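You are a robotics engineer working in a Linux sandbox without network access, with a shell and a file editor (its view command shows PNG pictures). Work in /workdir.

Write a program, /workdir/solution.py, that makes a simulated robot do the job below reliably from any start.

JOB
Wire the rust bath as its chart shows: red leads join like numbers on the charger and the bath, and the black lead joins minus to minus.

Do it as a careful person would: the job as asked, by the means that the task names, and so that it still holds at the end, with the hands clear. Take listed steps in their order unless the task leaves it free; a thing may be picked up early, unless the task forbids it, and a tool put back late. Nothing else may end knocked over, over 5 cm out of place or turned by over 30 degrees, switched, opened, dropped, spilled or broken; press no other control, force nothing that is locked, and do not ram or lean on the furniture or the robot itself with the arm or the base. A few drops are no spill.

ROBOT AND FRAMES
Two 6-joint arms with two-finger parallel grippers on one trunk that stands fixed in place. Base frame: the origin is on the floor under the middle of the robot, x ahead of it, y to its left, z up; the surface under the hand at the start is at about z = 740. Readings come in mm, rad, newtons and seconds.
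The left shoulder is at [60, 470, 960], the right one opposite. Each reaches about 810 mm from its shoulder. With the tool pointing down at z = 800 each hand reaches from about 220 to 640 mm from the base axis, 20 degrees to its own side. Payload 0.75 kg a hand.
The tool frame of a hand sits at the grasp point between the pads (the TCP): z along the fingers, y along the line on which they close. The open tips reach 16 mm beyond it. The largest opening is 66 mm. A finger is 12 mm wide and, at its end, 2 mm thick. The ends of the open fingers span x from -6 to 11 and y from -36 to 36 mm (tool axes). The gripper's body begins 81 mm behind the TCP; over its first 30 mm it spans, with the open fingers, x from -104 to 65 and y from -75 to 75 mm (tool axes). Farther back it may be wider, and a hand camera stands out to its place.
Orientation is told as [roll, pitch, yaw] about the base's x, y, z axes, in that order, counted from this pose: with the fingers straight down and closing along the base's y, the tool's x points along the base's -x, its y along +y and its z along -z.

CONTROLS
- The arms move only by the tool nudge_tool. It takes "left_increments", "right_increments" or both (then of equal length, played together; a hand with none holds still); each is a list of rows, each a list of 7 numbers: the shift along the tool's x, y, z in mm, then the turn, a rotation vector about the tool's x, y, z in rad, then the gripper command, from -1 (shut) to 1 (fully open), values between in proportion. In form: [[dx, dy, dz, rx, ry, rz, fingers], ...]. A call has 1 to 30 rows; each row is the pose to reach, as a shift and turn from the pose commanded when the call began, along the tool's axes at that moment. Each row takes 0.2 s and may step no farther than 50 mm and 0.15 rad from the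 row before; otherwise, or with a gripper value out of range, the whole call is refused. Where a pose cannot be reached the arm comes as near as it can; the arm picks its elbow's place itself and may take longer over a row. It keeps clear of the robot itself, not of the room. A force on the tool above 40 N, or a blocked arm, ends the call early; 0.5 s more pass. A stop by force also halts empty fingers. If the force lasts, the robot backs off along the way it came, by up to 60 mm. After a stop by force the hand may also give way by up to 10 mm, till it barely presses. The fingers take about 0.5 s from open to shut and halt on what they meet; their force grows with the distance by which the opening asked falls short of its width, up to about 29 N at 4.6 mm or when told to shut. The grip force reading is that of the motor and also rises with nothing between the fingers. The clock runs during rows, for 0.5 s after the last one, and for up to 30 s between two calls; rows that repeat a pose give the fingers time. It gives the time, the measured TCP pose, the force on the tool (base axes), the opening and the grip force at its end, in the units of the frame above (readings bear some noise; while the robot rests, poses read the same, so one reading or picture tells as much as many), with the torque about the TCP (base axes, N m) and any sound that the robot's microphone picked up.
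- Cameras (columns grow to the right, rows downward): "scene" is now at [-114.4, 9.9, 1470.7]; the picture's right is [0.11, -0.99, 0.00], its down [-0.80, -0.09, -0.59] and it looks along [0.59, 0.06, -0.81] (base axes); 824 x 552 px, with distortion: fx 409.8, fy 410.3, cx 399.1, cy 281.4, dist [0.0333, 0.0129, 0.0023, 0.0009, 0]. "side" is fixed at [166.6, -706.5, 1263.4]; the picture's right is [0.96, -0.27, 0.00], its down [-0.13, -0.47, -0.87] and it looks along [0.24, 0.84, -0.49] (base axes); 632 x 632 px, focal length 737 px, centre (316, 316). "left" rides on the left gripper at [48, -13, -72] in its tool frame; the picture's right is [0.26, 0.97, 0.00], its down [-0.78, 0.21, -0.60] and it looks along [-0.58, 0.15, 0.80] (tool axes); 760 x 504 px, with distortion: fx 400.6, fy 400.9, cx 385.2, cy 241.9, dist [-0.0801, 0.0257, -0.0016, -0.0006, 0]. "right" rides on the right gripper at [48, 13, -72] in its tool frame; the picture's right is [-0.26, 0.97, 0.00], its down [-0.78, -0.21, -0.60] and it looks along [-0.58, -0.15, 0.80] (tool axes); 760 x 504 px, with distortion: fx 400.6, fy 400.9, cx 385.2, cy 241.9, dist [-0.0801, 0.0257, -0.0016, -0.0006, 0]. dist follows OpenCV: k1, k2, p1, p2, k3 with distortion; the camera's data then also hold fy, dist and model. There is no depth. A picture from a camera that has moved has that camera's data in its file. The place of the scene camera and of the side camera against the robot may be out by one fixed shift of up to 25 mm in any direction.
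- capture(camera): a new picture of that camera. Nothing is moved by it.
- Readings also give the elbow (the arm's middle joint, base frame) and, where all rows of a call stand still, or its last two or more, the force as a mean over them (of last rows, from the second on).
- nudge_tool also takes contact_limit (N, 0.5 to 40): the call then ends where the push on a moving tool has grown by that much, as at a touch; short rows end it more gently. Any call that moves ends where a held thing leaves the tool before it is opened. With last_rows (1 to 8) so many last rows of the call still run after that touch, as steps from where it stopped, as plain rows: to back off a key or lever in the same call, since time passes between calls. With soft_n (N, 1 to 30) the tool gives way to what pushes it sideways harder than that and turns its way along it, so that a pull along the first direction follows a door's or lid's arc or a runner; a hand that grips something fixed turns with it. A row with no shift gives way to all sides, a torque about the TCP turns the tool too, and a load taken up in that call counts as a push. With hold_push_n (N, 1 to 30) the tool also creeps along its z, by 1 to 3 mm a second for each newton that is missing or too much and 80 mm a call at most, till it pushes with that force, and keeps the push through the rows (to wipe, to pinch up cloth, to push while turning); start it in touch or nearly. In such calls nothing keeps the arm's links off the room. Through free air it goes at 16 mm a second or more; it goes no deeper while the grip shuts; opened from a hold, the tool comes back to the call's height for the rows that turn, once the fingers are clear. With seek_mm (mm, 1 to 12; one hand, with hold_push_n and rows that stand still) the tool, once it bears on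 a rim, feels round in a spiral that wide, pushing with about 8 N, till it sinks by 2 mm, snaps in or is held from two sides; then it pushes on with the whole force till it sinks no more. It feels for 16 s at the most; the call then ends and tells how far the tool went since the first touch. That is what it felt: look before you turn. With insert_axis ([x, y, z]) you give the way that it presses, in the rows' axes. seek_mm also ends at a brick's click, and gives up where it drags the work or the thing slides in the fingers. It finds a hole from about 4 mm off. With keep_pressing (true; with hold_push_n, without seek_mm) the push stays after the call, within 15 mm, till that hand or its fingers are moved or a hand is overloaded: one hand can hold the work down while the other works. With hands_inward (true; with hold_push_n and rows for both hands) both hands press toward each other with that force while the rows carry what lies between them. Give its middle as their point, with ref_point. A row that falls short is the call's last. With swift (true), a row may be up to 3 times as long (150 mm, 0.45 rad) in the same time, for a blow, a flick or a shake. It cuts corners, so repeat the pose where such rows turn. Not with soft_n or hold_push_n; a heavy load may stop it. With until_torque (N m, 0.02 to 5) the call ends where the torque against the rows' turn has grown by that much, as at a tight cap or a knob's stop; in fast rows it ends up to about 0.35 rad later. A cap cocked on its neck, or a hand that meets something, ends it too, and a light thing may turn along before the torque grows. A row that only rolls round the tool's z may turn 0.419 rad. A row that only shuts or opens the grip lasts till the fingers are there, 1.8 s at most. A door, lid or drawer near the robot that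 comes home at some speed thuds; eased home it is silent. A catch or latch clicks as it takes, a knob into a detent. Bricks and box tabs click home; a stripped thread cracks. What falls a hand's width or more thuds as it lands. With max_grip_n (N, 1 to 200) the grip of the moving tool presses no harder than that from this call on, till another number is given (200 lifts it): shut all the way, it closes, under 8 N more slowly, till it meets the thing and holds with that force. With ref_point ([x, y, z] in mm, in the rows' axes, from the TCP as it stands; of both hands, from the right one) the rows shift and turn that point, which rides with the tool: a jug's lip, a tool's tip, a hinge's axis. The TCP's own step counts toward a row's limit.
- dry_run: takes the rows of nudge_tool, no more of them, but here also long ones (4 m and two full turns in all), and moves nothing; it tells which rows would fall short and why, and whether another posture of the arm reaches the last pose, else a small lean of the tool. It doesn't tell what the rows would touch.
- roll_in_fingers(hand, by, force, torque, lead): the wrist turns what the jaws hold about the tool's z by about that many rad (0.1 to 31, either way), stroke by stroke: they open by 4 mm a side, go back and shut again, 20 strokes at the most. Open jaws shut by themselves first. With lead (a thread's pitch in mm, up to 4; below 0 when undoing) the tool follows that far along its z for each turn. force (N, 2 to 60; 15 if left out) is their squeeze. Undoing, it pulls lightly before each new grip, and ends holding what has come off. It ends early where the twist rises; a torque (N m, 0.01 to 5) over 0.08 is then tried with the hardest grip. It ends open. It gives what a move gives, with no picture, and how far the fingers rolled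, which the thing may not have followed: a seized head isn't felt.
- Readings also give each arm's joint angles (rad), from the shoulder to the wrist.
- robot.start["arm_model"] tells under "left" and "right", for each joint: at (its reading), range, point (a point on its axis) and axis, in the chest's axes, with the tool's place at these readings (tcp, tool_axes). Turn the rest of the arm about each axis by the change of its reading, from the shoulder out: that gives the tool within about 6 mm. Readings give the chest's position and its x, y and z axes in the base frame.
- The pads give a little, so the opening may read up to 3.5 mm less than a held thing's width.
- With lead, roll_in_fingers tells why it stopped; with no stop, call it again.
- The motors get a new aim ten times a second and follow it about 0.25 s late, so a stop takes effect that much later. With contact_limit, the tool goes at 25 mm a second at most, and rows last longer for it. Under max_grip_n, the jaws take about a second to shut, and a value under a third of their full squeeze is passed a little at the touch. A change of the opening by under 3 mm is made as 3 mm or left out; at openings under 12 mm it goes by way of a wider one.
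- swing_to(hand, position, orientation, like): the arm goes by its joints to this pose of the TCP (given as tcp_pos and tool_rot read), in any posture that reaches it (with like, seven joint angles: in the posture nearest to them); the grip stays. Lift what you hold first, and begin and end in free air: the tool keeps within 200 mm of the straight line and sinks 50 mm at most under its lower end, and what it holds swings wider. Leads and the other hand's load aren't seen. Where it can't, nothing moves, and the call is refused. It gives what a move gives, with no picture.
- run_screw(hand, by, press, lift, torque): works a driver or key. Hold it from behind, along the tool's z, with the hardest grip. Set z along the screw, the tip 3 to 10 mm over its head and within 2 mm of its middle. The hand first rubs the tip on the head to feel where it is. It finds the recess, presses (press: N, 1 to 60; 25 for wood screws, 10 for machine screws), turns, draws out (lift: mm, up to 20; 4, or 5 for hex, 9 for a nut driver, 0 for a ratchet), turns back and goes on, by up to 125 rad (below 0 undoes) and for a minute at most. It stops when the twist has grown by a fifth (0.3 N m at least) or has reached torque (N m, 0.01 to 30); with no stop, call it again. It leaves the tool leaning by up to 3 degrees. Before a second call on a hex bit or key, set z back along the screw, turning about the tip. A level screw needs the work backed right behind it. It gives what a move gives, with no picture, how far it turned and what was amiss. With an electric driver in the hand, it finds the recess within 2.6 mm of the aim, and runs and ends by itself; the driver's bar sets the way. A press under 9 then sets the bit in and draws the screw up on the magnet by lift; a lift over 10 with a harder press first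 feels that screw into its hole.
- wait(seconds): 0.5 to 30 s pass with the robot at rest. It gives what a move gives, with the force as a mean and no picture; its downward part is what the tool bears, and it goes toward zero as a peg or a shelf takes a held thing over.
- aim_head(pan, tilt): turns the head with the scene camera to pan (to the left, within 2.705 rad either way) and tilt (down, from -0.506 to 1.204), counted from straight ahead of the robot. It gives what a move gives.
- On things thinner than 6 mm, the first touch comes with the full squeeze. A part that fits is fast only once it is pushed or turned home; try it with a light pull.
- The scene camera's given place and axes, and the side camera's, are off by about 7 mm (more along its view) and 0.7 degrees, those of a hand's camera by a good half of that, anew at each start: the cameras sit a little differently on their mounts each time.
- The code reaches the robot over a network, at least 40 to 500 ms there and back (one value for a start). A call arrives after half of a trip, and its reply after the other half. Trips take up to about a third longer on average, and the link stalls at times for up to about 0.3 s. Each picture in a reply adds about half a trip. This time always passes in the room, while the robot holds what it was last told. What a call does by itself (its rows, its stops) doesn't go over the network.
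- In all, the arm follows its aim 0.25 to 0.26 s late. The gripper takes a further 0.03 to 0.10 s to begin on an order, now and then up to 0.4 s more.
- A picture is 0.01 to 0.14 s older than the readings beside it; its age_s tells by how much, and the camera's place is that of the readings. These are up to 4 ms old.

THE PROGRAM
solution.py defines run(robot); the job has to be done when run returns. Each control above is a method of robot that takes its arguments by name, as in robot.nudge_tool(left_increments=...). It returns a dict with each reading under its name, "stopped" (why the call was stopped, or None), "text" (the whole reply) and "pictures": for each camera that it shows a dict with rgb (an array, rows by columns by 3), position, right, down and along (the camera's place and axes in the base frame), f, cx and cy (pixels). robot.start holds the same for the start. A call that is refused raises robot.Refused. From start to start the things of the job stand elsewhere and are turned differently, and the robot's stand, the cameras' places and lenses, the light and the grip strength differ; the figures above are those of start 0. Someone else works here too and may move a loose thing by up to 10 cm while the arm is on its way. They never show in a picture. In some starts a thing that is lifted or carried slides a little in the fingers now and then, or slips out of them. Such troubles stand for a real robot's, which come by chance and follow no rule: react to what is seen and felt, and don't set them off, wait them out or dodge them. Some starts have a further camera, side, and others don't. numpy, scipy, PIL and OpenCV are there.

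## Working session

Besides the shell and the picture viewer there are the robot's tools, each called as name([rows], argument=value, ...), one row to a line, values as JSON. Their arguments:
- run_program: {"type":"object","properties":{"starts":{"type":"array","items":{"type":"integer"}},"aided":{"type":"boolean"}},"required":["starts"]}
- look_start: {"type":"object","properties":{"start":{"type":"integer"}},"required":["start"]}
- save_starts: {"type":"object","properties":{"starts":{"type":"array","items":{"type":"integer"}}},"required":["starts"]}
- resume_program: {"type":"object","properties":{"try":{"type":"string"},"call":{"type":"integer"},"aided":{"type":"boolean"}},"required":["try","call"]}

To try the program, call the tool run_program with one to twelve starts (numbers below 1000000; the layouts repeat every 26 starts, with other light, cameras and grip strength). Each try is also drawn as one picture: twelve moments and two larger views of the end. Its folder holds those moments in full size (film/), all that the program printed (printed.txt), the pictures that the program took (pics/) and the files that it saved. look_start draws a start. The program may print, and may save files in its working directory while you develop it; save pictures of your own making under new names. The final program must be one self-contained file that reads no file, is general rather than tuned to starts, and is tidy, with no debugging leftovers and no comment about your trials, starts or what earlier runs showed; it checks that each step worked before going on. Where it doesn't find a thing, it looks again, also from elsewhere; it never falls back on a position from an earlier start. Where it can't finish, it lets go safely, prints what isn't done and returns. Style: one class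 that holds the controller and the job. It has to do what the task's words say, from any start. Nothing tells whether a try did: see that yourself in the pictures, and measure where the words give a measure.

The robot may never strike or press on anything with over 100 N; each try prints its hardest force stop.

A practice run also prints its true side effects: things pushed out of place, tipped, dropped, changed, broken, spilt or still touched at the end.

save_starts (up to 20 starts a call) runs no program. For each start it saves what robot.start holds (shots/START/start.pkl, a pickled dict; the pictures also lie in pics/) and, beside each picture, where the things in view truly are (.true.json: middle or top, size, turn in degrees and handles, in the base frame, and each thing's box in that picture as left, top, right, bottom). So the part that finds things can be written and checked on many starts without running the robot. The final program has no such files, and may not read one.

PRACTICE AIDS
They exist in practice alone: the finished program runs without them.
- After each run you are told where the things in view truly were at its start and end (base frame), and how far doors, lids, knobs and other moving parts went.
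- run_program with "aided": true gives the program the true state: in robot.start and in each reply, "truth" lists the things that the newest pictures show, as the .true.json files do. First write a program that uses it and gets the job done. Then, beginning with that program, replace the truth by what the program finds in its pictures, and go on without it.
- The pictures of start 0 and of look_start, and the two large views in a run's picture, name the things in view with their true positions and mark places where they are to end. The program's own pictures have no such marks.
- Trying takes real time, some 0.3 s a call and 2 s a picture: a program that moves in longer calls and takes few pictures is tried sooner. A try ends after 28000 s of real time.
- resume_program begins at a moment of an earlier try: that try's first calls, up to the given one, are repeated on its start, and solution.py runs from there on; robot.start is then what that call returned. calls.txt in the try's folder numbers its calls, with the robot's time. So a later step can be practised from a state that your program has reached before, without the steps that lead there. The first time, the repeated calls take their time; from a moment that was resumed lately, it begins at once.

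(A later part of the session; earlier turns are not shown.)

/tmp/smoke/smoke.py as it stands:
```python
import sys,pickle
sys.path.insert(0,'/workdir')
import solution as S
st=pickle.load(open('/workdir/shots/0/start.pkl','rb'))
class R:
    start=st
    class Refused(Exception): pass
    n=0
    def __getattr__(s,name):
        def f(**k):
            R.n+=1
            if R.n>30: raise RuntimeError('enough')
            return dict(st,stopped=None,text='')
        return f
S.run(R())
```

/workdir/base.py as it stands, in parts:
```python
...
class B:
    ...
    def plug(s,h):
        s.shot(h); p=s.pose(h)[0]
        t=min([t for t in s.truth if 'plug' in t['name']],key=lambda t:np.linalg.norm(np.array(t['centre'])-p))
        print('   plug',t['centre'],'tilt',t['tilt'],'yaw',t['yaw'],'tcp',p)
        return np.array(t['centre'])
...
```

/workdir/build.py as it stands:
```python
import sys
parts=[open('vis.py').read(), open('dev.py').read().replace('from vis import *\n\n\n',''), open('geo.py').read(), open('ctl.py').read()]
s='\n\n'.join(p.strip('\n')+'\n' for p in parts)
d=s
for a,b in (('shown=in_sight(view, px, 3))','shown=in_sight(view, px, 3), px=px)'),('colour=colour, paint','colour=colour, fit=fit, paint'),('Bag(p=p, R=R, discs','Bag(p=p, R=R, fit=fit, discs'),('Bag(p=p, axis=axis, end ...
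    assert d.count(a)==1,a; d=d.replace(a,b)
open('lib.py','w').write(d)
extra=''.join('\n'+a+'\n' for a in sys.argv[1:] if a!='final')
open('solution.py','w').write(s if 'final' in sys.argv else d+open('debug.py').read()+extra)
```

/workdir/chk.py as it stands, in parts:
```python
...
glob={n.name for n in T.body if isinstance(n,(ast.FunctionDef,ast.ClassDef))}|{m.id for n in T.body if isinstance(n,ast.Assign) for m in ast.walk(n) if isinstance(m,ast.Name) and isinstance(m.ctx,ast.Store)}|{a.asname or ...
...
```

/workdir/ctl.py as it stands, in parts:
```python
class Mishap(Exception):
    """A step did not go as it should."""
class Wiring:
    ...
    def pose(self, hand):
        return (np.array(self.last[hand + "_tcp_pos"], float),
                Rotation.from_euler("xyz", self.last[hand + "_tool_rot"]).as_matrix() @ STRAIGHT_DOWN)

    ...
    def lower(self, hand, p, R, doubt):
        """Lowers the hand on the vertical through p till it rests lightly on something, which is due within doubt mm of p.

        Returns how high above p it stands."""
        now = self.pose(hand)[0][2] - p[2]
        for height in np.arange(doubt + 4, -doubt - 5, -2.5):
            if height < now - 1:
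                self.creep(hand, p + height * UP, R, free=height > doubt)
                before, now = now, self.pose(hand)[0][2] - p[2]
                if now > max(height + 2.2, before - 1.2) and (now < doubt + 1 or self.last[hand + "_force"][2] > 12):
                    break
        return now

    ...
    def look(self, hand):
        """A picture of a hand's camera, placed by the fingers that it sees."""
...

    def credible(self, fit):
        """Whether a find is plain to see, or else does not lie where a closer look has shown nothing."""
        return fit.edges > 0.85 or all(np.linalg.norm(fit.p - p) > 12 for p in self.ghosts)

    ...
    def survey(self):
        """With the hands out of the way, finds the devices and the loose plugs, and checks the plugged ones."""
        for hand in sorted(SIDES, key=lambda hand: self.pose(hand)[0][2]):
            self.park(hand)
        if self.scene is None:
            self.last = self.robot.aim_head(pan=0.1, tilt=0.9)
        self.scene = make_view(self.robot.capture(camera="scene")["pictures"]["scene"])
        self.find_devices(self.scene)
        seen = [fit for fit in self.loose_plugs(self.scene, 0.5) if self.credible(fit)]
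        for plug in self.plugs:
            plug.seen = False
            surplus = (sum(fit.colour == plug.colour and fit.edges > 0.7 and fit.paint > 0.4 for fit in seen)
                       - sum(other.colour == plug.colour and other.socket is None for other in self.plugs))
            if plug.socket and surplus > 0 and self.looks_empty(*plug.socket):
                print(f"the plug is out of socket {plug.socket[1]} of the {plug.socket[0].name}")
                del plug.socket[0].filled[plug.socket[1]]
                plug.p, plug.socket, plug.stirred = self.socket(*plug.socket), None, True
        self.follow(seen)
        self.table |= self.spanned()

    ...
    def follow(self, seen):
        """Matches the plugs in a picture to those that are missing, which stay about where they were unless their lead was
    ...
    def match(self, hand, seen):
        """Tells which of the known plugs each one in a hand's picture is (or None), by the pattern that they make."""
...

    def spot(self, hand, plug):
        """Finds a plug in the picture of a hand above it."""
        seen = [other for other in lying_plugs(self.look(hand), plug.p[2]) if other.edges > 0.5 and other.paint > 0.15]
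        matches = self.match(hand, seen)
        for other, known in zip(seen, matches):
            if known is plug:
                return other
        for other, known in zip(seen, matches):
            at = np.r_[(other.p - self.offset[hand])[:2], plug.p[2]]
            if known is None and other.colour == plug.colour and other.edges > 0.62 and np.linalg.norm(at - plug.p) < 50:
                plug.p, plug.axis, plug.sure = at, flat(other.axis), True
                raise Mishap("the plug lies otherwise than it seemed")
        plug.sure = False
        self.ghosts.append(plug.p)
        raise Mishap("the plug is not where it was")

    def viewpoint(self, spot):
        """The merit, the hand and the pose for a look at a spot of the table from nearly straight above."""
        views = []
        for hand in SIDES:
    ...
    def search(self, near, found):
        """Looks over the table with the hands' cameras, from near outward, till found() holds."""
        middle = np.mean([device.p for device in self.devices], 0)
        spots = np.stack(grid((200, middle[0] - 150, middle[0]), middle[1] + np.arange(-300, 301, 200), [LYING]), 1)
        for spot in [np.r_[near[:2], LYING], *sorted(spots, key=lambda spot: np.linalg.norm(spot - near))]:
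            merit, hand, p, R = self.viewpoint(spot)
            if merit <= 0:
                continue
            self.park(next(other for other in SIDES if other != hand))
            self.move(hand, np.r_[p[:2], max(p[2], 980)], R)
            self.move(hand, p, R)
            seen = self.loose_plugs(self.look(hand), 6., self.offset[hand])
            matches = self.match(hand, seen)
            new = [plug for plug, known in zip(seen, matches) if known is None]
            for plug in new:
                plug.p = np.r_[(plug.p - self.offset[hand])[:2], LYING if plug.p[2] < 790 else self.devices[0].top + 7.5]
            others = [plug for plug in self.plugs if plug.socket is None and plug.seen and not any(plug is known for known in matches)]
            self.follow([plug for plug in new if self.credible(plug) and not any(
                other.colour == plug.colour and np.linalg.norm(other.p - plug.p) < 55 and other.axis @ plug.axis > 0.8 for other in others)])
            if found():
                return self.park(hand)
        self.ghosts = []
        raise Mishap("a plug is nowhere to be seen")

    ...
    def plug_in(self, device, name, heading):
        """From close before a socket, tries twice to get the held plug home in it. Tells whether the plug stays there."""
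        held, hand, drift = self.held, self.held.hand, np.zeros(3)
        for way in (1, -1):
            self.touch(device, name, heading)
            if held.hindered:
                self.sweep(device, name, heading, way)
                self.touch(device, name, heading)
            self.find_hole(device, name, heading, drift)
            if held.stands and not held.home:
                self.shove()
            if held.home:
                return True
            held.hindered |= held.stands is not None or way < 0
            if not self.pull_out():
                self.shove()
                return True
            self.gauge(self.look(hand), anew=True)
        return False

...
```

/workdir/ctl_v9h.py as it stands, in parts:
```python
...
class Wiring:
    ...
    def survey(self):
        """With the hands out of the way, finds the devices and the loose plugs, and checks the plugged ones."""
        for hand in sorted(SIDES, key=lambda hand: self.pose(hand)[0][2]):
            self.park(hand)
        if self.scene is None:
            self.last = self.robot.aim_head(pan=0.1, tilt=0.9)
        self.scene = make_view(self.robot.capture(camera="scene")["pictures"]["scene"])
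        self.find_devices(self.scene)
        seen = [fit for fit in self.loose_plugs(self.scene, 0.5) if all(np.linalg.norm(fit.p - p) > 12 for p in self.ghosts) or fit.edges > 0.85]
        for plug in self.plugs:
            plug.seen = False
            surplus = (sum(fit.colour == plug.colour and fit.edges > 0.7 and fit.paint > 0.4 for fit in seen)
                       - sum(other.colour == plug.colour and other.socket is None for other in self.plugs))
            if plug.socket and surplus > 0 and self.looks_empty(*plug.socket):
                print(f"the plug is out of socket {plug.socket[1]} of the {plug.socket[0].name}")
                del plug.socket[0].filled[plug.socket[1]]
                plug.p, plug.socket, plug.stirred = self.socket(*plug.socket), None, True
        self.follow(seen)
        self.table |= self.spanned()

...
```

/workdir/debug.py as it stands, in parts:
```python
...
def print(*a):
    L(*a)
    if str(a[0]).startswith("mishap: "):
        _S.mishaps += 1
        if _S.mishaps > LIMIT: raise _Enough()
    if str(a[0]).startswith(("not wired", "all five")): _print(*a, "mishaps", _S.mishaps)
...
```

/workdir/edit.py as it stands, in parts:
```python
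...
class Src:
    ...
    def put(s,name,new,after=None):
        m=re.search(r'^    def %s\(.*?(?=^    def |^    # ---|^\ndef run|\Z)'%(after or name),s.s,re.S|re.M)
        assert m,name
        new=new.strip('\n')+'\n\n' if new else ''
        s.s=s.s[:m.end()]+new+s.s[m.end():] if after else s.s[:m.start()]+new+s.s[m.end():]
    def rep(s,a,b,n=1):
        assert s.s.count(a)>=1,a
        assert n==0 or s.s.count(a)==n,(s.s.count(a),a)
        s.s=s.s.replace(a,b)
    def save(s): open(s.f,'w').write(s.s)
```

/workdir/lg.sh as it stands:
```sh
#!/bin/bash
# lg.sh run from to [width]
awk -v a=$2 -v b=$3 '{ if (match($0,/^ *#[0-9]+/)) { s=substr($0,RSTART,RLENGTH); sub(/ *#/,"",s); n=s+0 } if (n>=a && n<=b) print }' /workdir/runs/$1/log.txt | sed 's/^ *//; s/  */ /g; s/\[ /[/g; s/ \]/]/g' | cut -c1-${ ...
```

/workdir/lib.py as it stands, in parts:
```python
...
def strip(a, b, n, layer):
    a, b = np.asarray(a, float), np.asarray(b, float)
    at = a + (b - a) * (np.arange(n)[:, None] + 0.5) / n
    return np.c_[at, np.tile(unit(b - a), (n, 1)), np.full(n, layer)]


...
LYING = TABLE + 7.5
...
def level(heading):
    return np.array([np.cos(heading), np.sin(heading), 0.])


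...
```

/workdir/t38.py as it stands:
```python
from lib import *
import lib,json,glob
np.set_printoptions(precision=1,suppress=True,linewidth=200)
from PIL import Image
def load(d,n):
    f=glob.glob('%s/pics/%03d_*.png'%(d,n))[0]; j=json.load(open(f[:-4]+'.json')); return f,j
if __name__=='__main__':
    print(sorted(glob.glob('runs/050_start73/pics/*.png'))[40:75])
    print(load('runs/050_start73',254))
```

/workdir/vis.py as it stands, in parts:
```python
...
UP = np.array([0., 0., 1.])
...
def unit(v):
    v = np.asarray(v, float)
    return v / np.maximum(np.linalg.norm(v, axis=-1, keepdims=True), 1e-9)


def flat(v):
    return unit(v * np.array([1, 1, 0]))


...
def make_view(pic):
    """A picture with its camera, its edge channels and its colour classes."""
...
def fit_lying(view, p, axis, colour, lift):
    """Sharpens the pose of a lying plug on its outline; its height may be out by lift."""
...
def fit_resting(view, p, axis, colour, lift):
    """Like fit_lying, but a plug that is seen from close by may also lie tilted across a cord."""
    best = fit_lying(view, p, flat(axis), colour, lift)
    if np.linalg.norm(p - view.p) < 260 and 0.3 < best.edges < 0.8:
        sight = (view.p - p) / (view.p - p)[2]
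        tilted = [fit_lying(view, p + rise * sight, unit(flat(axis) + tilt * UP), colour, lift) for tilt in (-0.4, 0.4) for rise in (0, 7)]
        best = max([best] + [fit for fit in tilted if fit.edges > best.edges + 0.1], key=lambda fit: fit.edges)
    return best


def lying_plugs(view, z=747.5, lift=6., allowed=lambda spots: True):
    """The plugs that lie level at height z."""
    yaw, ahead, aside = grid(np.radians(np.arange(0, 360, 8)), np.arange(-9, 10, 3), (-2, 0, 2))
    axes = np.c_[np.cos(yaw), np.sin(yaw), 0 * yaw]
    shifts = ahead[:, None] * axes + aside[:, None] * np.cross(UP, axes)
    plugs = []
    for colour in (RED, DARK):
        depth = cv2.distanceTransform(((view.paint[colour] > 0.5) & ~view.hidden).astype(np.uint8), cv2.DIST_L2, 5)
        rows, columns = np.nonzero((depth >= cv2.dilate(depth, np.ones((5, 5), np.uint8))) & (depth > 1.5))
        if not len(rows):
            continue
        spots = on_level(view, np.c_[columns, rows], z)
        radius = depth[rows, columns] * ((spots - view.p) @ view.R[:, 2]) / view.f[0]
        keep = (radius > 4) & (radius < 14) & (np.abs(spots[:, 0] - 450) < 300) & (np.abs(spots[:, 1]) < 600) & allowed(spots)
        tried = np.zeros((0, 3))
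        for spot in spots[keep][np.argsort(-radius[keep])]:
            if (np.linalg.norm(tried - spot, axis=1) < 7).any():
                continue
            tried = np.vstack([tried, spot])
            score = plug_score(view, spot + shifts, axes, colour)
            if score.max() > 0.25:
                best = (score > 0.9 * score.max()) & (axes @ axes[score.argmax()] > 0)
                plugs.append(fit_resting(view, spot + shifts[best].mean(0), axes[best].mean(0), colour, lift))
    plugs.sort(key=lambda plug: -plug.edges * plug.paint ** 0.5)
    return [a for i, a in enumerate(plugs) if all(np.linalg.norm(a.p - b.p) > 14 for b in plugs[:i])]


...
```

```bash
cd /workdir
cat > ed14.py <<'EOF'
from edit import Src
s=Src('ctl.py')
s.put('credible','')
s.rep('if self.credible(fit)]','if all(np.linalg.norm(fit.p - p) > 12 for p in self.ghosts) or fit.edges > 0.85]')
s.rep('''            self.follow([plug for plug in new if self.credible(plug) and not any(
                other.colour == plug.colour and np.linalg.norm(other.p - plug.p) < 55 and other.axis @ plug.axis > 0.8 for other in others)])
''','''            self.follow([plug for plug in new if not any(alike(plug, other, 55) for other in others)])
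''')
s.put('spot','''
    def spot(self, hand, plug):
        """Finds a plug in the picture of a hand above it."""
        seen = [other for other in lying_plugs(self.look(hand), plug.p[2]) if other.edges > 0.5 and other.paint > 0.1]
        matches = self.match(hand, seen)
        for other, known in zip(seen, matches):
            if known is plug:
                return other
        for other, known in zip(seen, matches):
            at = np.r_[(other.p - self.offset[hand])[:2], plug.p[2]]
            if known is None and other.colour == plug.colour and other.edges > 0.62 and np.linalg.norm(at - plug.p) < 50:
                if alike(plug, Bag(p=at, axis=flat(other.axis), colour=other.colour), 18):
                    return other
                plug.p, plug.axis, plug.sure = at, flat(other.axis), True
                raise Mishap("the plug lies otherwise than it seemed")
        plug.sure = False
        self.ghosts.append(plug.p)
        raise Mishap("the plug is not where it was")
''')
s.rep('''                before, now = now, self.pose(hand)[0][2] - p[2]
                if now > max(height + 2.2, before - 1.2) and (now < doubt + 1 or self.last[hand + "_force"][2] > 12):
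''','''                before, now, force = now, self.pose(hand)[0][2] - p[2], self.last[hand + "_force"][2]
                if now > height + 2.2 and (force > 20 or now > before - 1.2 and (now < doubt + 1 or force > 12)):
''')
s.rep('held, hand, drift = self.held, self.held.hand, np.zeros(3)','held, hand, drift = self.held, self.held.hand, 0.3 * level(heading)')
s.save()
v=open('vis.py').read()
a='''    """Like fit_lying, but a plug that is seen from close by may also lie tilted across a cord."""'''
assert a in v
v=v.replace(a,'''    """Like fit_lying, but a plug that is seen from close by may also lie tilted across a cord, or hang from its own."""''')
a='''        tilted = [fit_lying(view, p + rise * sight, unit(flat(axis) + tilt * UP), colour, lift) for tilt in (-0.4, 0.4) for rise in (0, 7)]
'''
assert a in v
v=v.replace(a,'''        tilted = [fit_lying(view, p + rise * sight, unit(flat(axis) + tilt * UP), colour, lift)
                  for tilt, rise in ((-0.4, 0), (-0.4, 7), (0.4, 0), (0.4, 7), (-0.8, 12), (-1.3, 18))]
''')
a='''def lying_plugs('''
v=v.replace(a,'''def alike(a, b, reach):
    """Whether two plugs have one colour and lie the same way within reach (mm) of each other."""
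    return a.colour == b.colour and np.linalg.norm(a.p - b.p) < reach and a.axis @ b.axis > 0.8


'''+a)
open('vis.py','w').write(v)
EOF
cp vis.py vis_v10.py; python3 ed14.py && python3 build.py 'LIMIT=14' && python3 chk.py; cd /tmp/smoke && timeout 120 python3 smoke.py 2>&1 | tail -2; cd /workdir; cat > t41.py <<'EOF'
from t38 import *
import importlib.util,sys,random
def view(f):
    j=json.load(open(f[:-4]+'.json')); return make_view(dict(j,rgb=np.array(Image.open(f).convert('RGB'))))
import vis_v10 as old
from multiprocessing import Pool
def one(f):
    v=view(f)
    if v.p[2]>960 or v.p[0]>440: return ''
    a,b=[[p for p in m.lying_plugs(v,LYING) if p.edges>.5 and p.paint>t] for m,t in ((old,.15),(lib,.1))]
    S=lambda A:' '.join('%s%s%.1f %d/%d'%('RGK'[p.colour],p.p.round(),p.axis[2],p.paint*100,p.edges*100) for p in A)
    return '' if S(a)==S(b) else '%s\n  %s\n  %s\n'%(f,S(a),S(b))
F=[f for f in glob.glob('runs/050*/pics/*.png') if 'scene' not in f and 'side' not in f]; random.seed(1); random.shuffle(F)
with Pool(4) as P: print(''.join(P.map(one,F[:200])))
EOF
nproc; time timeout 280 python3 t41.py | cut -c1-220
```

```text
RuntimeError: enough

2
runs/050_start62/pics/242_right.png
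  R[ 386. -280.  738.]-0.0 100/100 R[ 354. -290.  738.]-0.0 99/100 R[ 299. -209.  742.]0.0 100/97 K[ 315. -280.  739.]-0.1 45/89
  R[ 386. -280.  738.]-0.0 100/100 R[ 354. -290.  738.]-0.0 99/100 R[ 299. -209.  742.]0.0 100/97 K[ 315. -280.  739.]-0.1 45/89 K[443. 226. 751.]-0.0 12/66
runs/050_start73/pics/418_left.png
  R[ 400. -127.  746.]0.0 63/84 R[ 366. -153.  747.]0.0 54/77 K[ 324. -139.  745.]0.0 34/68 R[379.  11. 751.]-0.4 37/50
  R[ 400. -127.  746.]0.0 63/84 R[ 366. -153.  747.]0.0 54/77 K[ 324. -139.  745.]0.0 34/68 R[381.  16. 759.]-0.7 22/65
runs/050_start73/pics/300_left.png
  R[ 367. -148.  747.]0.0 58/81 K[ 326. -134.  745.]0.0 33/65
  R[ 367. -148.  747.]0.0 58/81 K[ 326. -134.  745.]0.0 33/65 R[381.  18. 760.]-0.7 21/66
runs/050_start62/pics/188_left.png
  R[272. 247. 742.]-0.1 100/92 R[378. 251. 748.]-0.0 30/50
  R[272. 247. 742.]-0.1 100/92 R[378. 251. 748.]-0.0 30/50 K[306. 250. 741.]-0.0 12/54
runs/050_start73/pics/703_right.png
  
  K[728. 209. 746.]-0.1 11/50

real	1m20.578s
user	2m31.767s
sys	0m2.020s
```

```bash
cd /workdir && sed -i 's/other.edges > 0.5 and other.paint > 0.1\]/other.edges > 0.5 and other.paint > 0.13]/' ctl.py && python3 build.py 'LIMIT=14' && cat > t42.py <<'EOF'
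import re,glob,sys,numpy as np
np.set_printoptions(precision=1,suppress=True)
vec=lambda s: np.array([float(x) for x in s.split()])
N=0
for d in sorted(sum((glob.glob('runs/%s*'%r) for r in sys.argv[1:]),[])):
    T=[l.strip() for l in open(d+'/log.txt')]
    for i,l in enumerate(T):
        if not l.startswith('insert'): continue
        j=next((j for j in range(i,len(T)) if T[j].startswith(('touch','survey','recover'))),len(T))
        h=[x for x in T[max(0,i-8):i] if x.startswith('held')][-1:]+[x for x in T[i:j] if x.startswith('held')]
        P=np.array([[*vec(re.search(r'\[(.*?)\]',x).group(1)),float(x.split()[-1])] for x in h]); N+=1
        if np.abs((P-P[0])*[1,1,1,.3]).max()>1.5: print(d[5:],l,P[0],P[-1])
print(N)
EOF
python3 t42.py 036 043 050; ./lg.sh 050_start60 268 300 150 | grep -v '^!!' | grep -v '^dev' | head -30
```

```text
036_start2 insert bath minus [ 4.  -0.3 10.2 57.8] [ 3.2 -0.4 12.3 51.9]
036_start22 insert bath 2 [ 2.2 -0.5 13.3 53.2] [ 2.3 -0.5 12.7 54.5]
036_start22 insert bath minus [ 3.8 -0.4 13.4 56.2] [ 4.3 -0.3 11.9 57.1]
036_start9 insert bath 2 [ 5.1 -0.6 15.3 55.8] [ 5.9 -0.5 12.5 55.5]
036_start9 insert bath 1 [ 3.6 -0.6 13.6 56.8] [ 4.2 -0.5 11.7 56.5]
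043_start31 insert bath 2 [ 2.  -0.5 11.3 58.1] [ 1.9 -0.4 10.7 57.7]
043_start31 insert bath 1 [ 0.8  0.6 13.3 50.2] [ 0.6  0.4 13.2 50.2]
043_start34 insert charger 2 [ 0.9  0.4 13.3 51.9] [ 0.8  0.4 13.3 51.9]
043_start36 insert charger 4 [ 3.9  0.5 12.5 54.5] [ 3.3  0.6 14.  56.8]
043_start39 insert bath 2 [ 3.5 -0.5 12.1 54.9] [ 4.  -0.5 10.5 54.6]
043_start40 insert bath 2 [ 2.4 -0.6 11.4 57.5] [ 4.2 -0.1  5.  53.7]
043_start40 insert bath 2 [ 2.1 -0.7 13.9 56. ] [ 3.2 -0.4 11.6 52.7]
043_start42 insert charger 4 [ 2.9  0.4 11.6 53.4] [ 3.4  0.2  9.7 52.7]
043_start42 insert bath 2 [-3.7 -0.1 14.8 56.8] [-4.9 -0.1 15.1 62.8]
043_start44 insert bath minus [ 1.5 -0.4 14.  51.4] [ 1.5 -0.5 14.6 60.3]
043_start45 insert bath 3 [ 4.6 -0.3 12.7 54.6] [ 4.6 -0.3 12.9 58.9]
043_start47 insert charger 4 [ 0.5  0.5 13.2 51.7] [ 0.4  0.4 13.3 51.7]
043_start47 insert bath 2 [-7.8  0.6 17.4 47.5] [-6.8  0.1 14.9 47.8]
043_start50 insert bath 2 [ 4.5 -0.4 11.1 58.1] [ 4.5 -0.4 11.1 58.1]
043_start50 insert bath 4 [ 3.1 -0.4 11.2 53.4] [ 3.3 -0.3 11.  59.4]
050_start60 insert charger 2 [ 2.9  0.4 13.1 52. ] [ 3.5  0.2 11.5 51. ]
050_start60 insert bath 2 [ 0.9 -0.6 11.6 53.7] [ 1.4 -0.3 10.2 53.7]
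050_start66 insert bath 2 [ 4.9 -0.4 13.  54.6] [ 5.1 -0.5 13.1 60.3]
050_start66 insert charger 3 [ 4.   0.4 11.8 55. ] [ 4.1  0.4 11.9 55.1]
050_start66 insert bath 3 [ 3.8 -0.5 12.6 57.8] [ 3.7 -0.5 12.5 57.8]
050_start70 insert bath 1 [ 2.2 -0.6 13.1 55.3] [ 2.4 -0.5 10.9 56.2]
050_start70 insert bath 2 [ 4.6 -0.5 13.8 52.3] [ 4.8 -0.2 12.9 52.7]
050_start70 insert bath minus [ 1.6 -0.4 12.7 50.9] [ 1.7 -0.5 12.7 50.9]
050_start70 insert bath 4 [ 2.3 -0.5 10.9 56.6] [ 1.8 -0.7 12.5 60.5]
050_start73 insert charger 2 [ 2.   0.5 15.7 52.6] [ 2.   0.5 15.7 52.6]
050_start73 insert bath 2 [ 1.6 -0.6  9.6 65.2] [ 1.9 -0.6  9.3 68. ]
050_start73 insert bath minus [ 3.8 -0.7 13.2 61.6] [ 3.7 -0.9 13.2 61.7]
050_start73 insert bath 4 [ 3.1 -0.8 15.8 49.3] [ 3.8 -0.2 13.8 53.1]
050_start76 insert bath 2 [ 3.3 -0.6 13.  55.4] [ 3.3 -0.7 13.1 55.5]
050_start76 insert bath 3 [ 4.7 -0.6 14.4 54.6] [ 4.8 -0.6 13.6 54.2]
236
#268 t404 l 2 c[340.5 213.7 755.1] -> [339.2 212.9 755.3] F [-0. 0. 4.] w 30.7 
#269 t405 l 2 c[340.5 213.7 752.6] -> [339.3 213. 755.2] F [-3. 0. 10.] w 30.4 
= -2.44
#270 t406 l 2 c[339.3 213. 755.2] -> [339.4 213. 755.2] F [-3. 0. 8.] w 30.1 
#271 t408 l 3 -> [340.7 212.8 755.2] F [-1. -1. 7.] w 13.8 {'max_grip_n': 200.0} 
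= True
#272 t410 l 4 m[334.9 199. 840.2] -> [331.5 206.2 823.8] F [-1. 0. -3.] w 13.4 
#273 pic left 
held False 0.25 0.41 [6.7 -0. 9.] slant 29.8
held True 0.62 0.52 [8.6 -0. 6.9] slant 24.1
mount [(array([-2.4, -1.6, 4.2]), np.float64(0.96)), (array([0., 0., 0.]), 0.0)] offset [array([3.2, -19. , 0.]), array([5.7, -17.2, -0.])]
trim charger 1
mishap: the plug does not take its place in the fingers
recover
put_back
pull_out
#274 t413 l 6 c[332.2 205.9 827.8] F-2 -> [333.4 204.6 832.1] F [-3. 4. 2.] w 13.4 
#275 t415 l 9 c[330.8 206.5 836.1] F-5 -> [332.6 205.8 840.8] F [1. -4. -1.] w 13.4 
#276 t418 l 7 c[332.2 205.9 844.8] F-8 -> [335.2 205.3 854.9] F [-2. 3. -0.] w 13.4 
#277 t419 l 2 c[335.2 205.3 854.9] -> [334.8 204.5 855.] F [2. -3. -2.] w 13.4 
= True
#278 t421 l 6 c[310. 227.1 913.8] -> [310.5 227.1 914.7] F [2. -3. -1.] w 13.4 
lay [340. 262.5 747.5] [0.5 0.9 0.] 28
#279 t423 l 4 c[315.3 254.2 914.7] -> [313.6 253.1 915.3] F [1. -3. -0.] w 13.4 
#280 t424 l 3 m[328.2 217.5 822.7] -> [330.2 220.6 833.1] F [-1. 3. 1.] w 13.4 
#281 t426 l 5 c[338.2 234.9 793.7] -> [338.7 233.3 793.1] F [0. -1. 0.] w 13.4 
lower left [338.2 234.9 752.7] R[-120. -0. 39.] 28
#282 t427 l 2 c[338.2 234.9 784.7] -> [338. 235. 784.5] F [0. -1. 2.] w 13.4 
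#283 t429 l 2 c[338.2 234.9 782.2] -> [338.7 236.3 781.6] F [-0. 0. 0.] w 13.4 
#284 t430 l 2 c[338.2 234.9 779.7] -> [338.7 235. 779.8] F [-2. 3. 1.] w 13.4 
```

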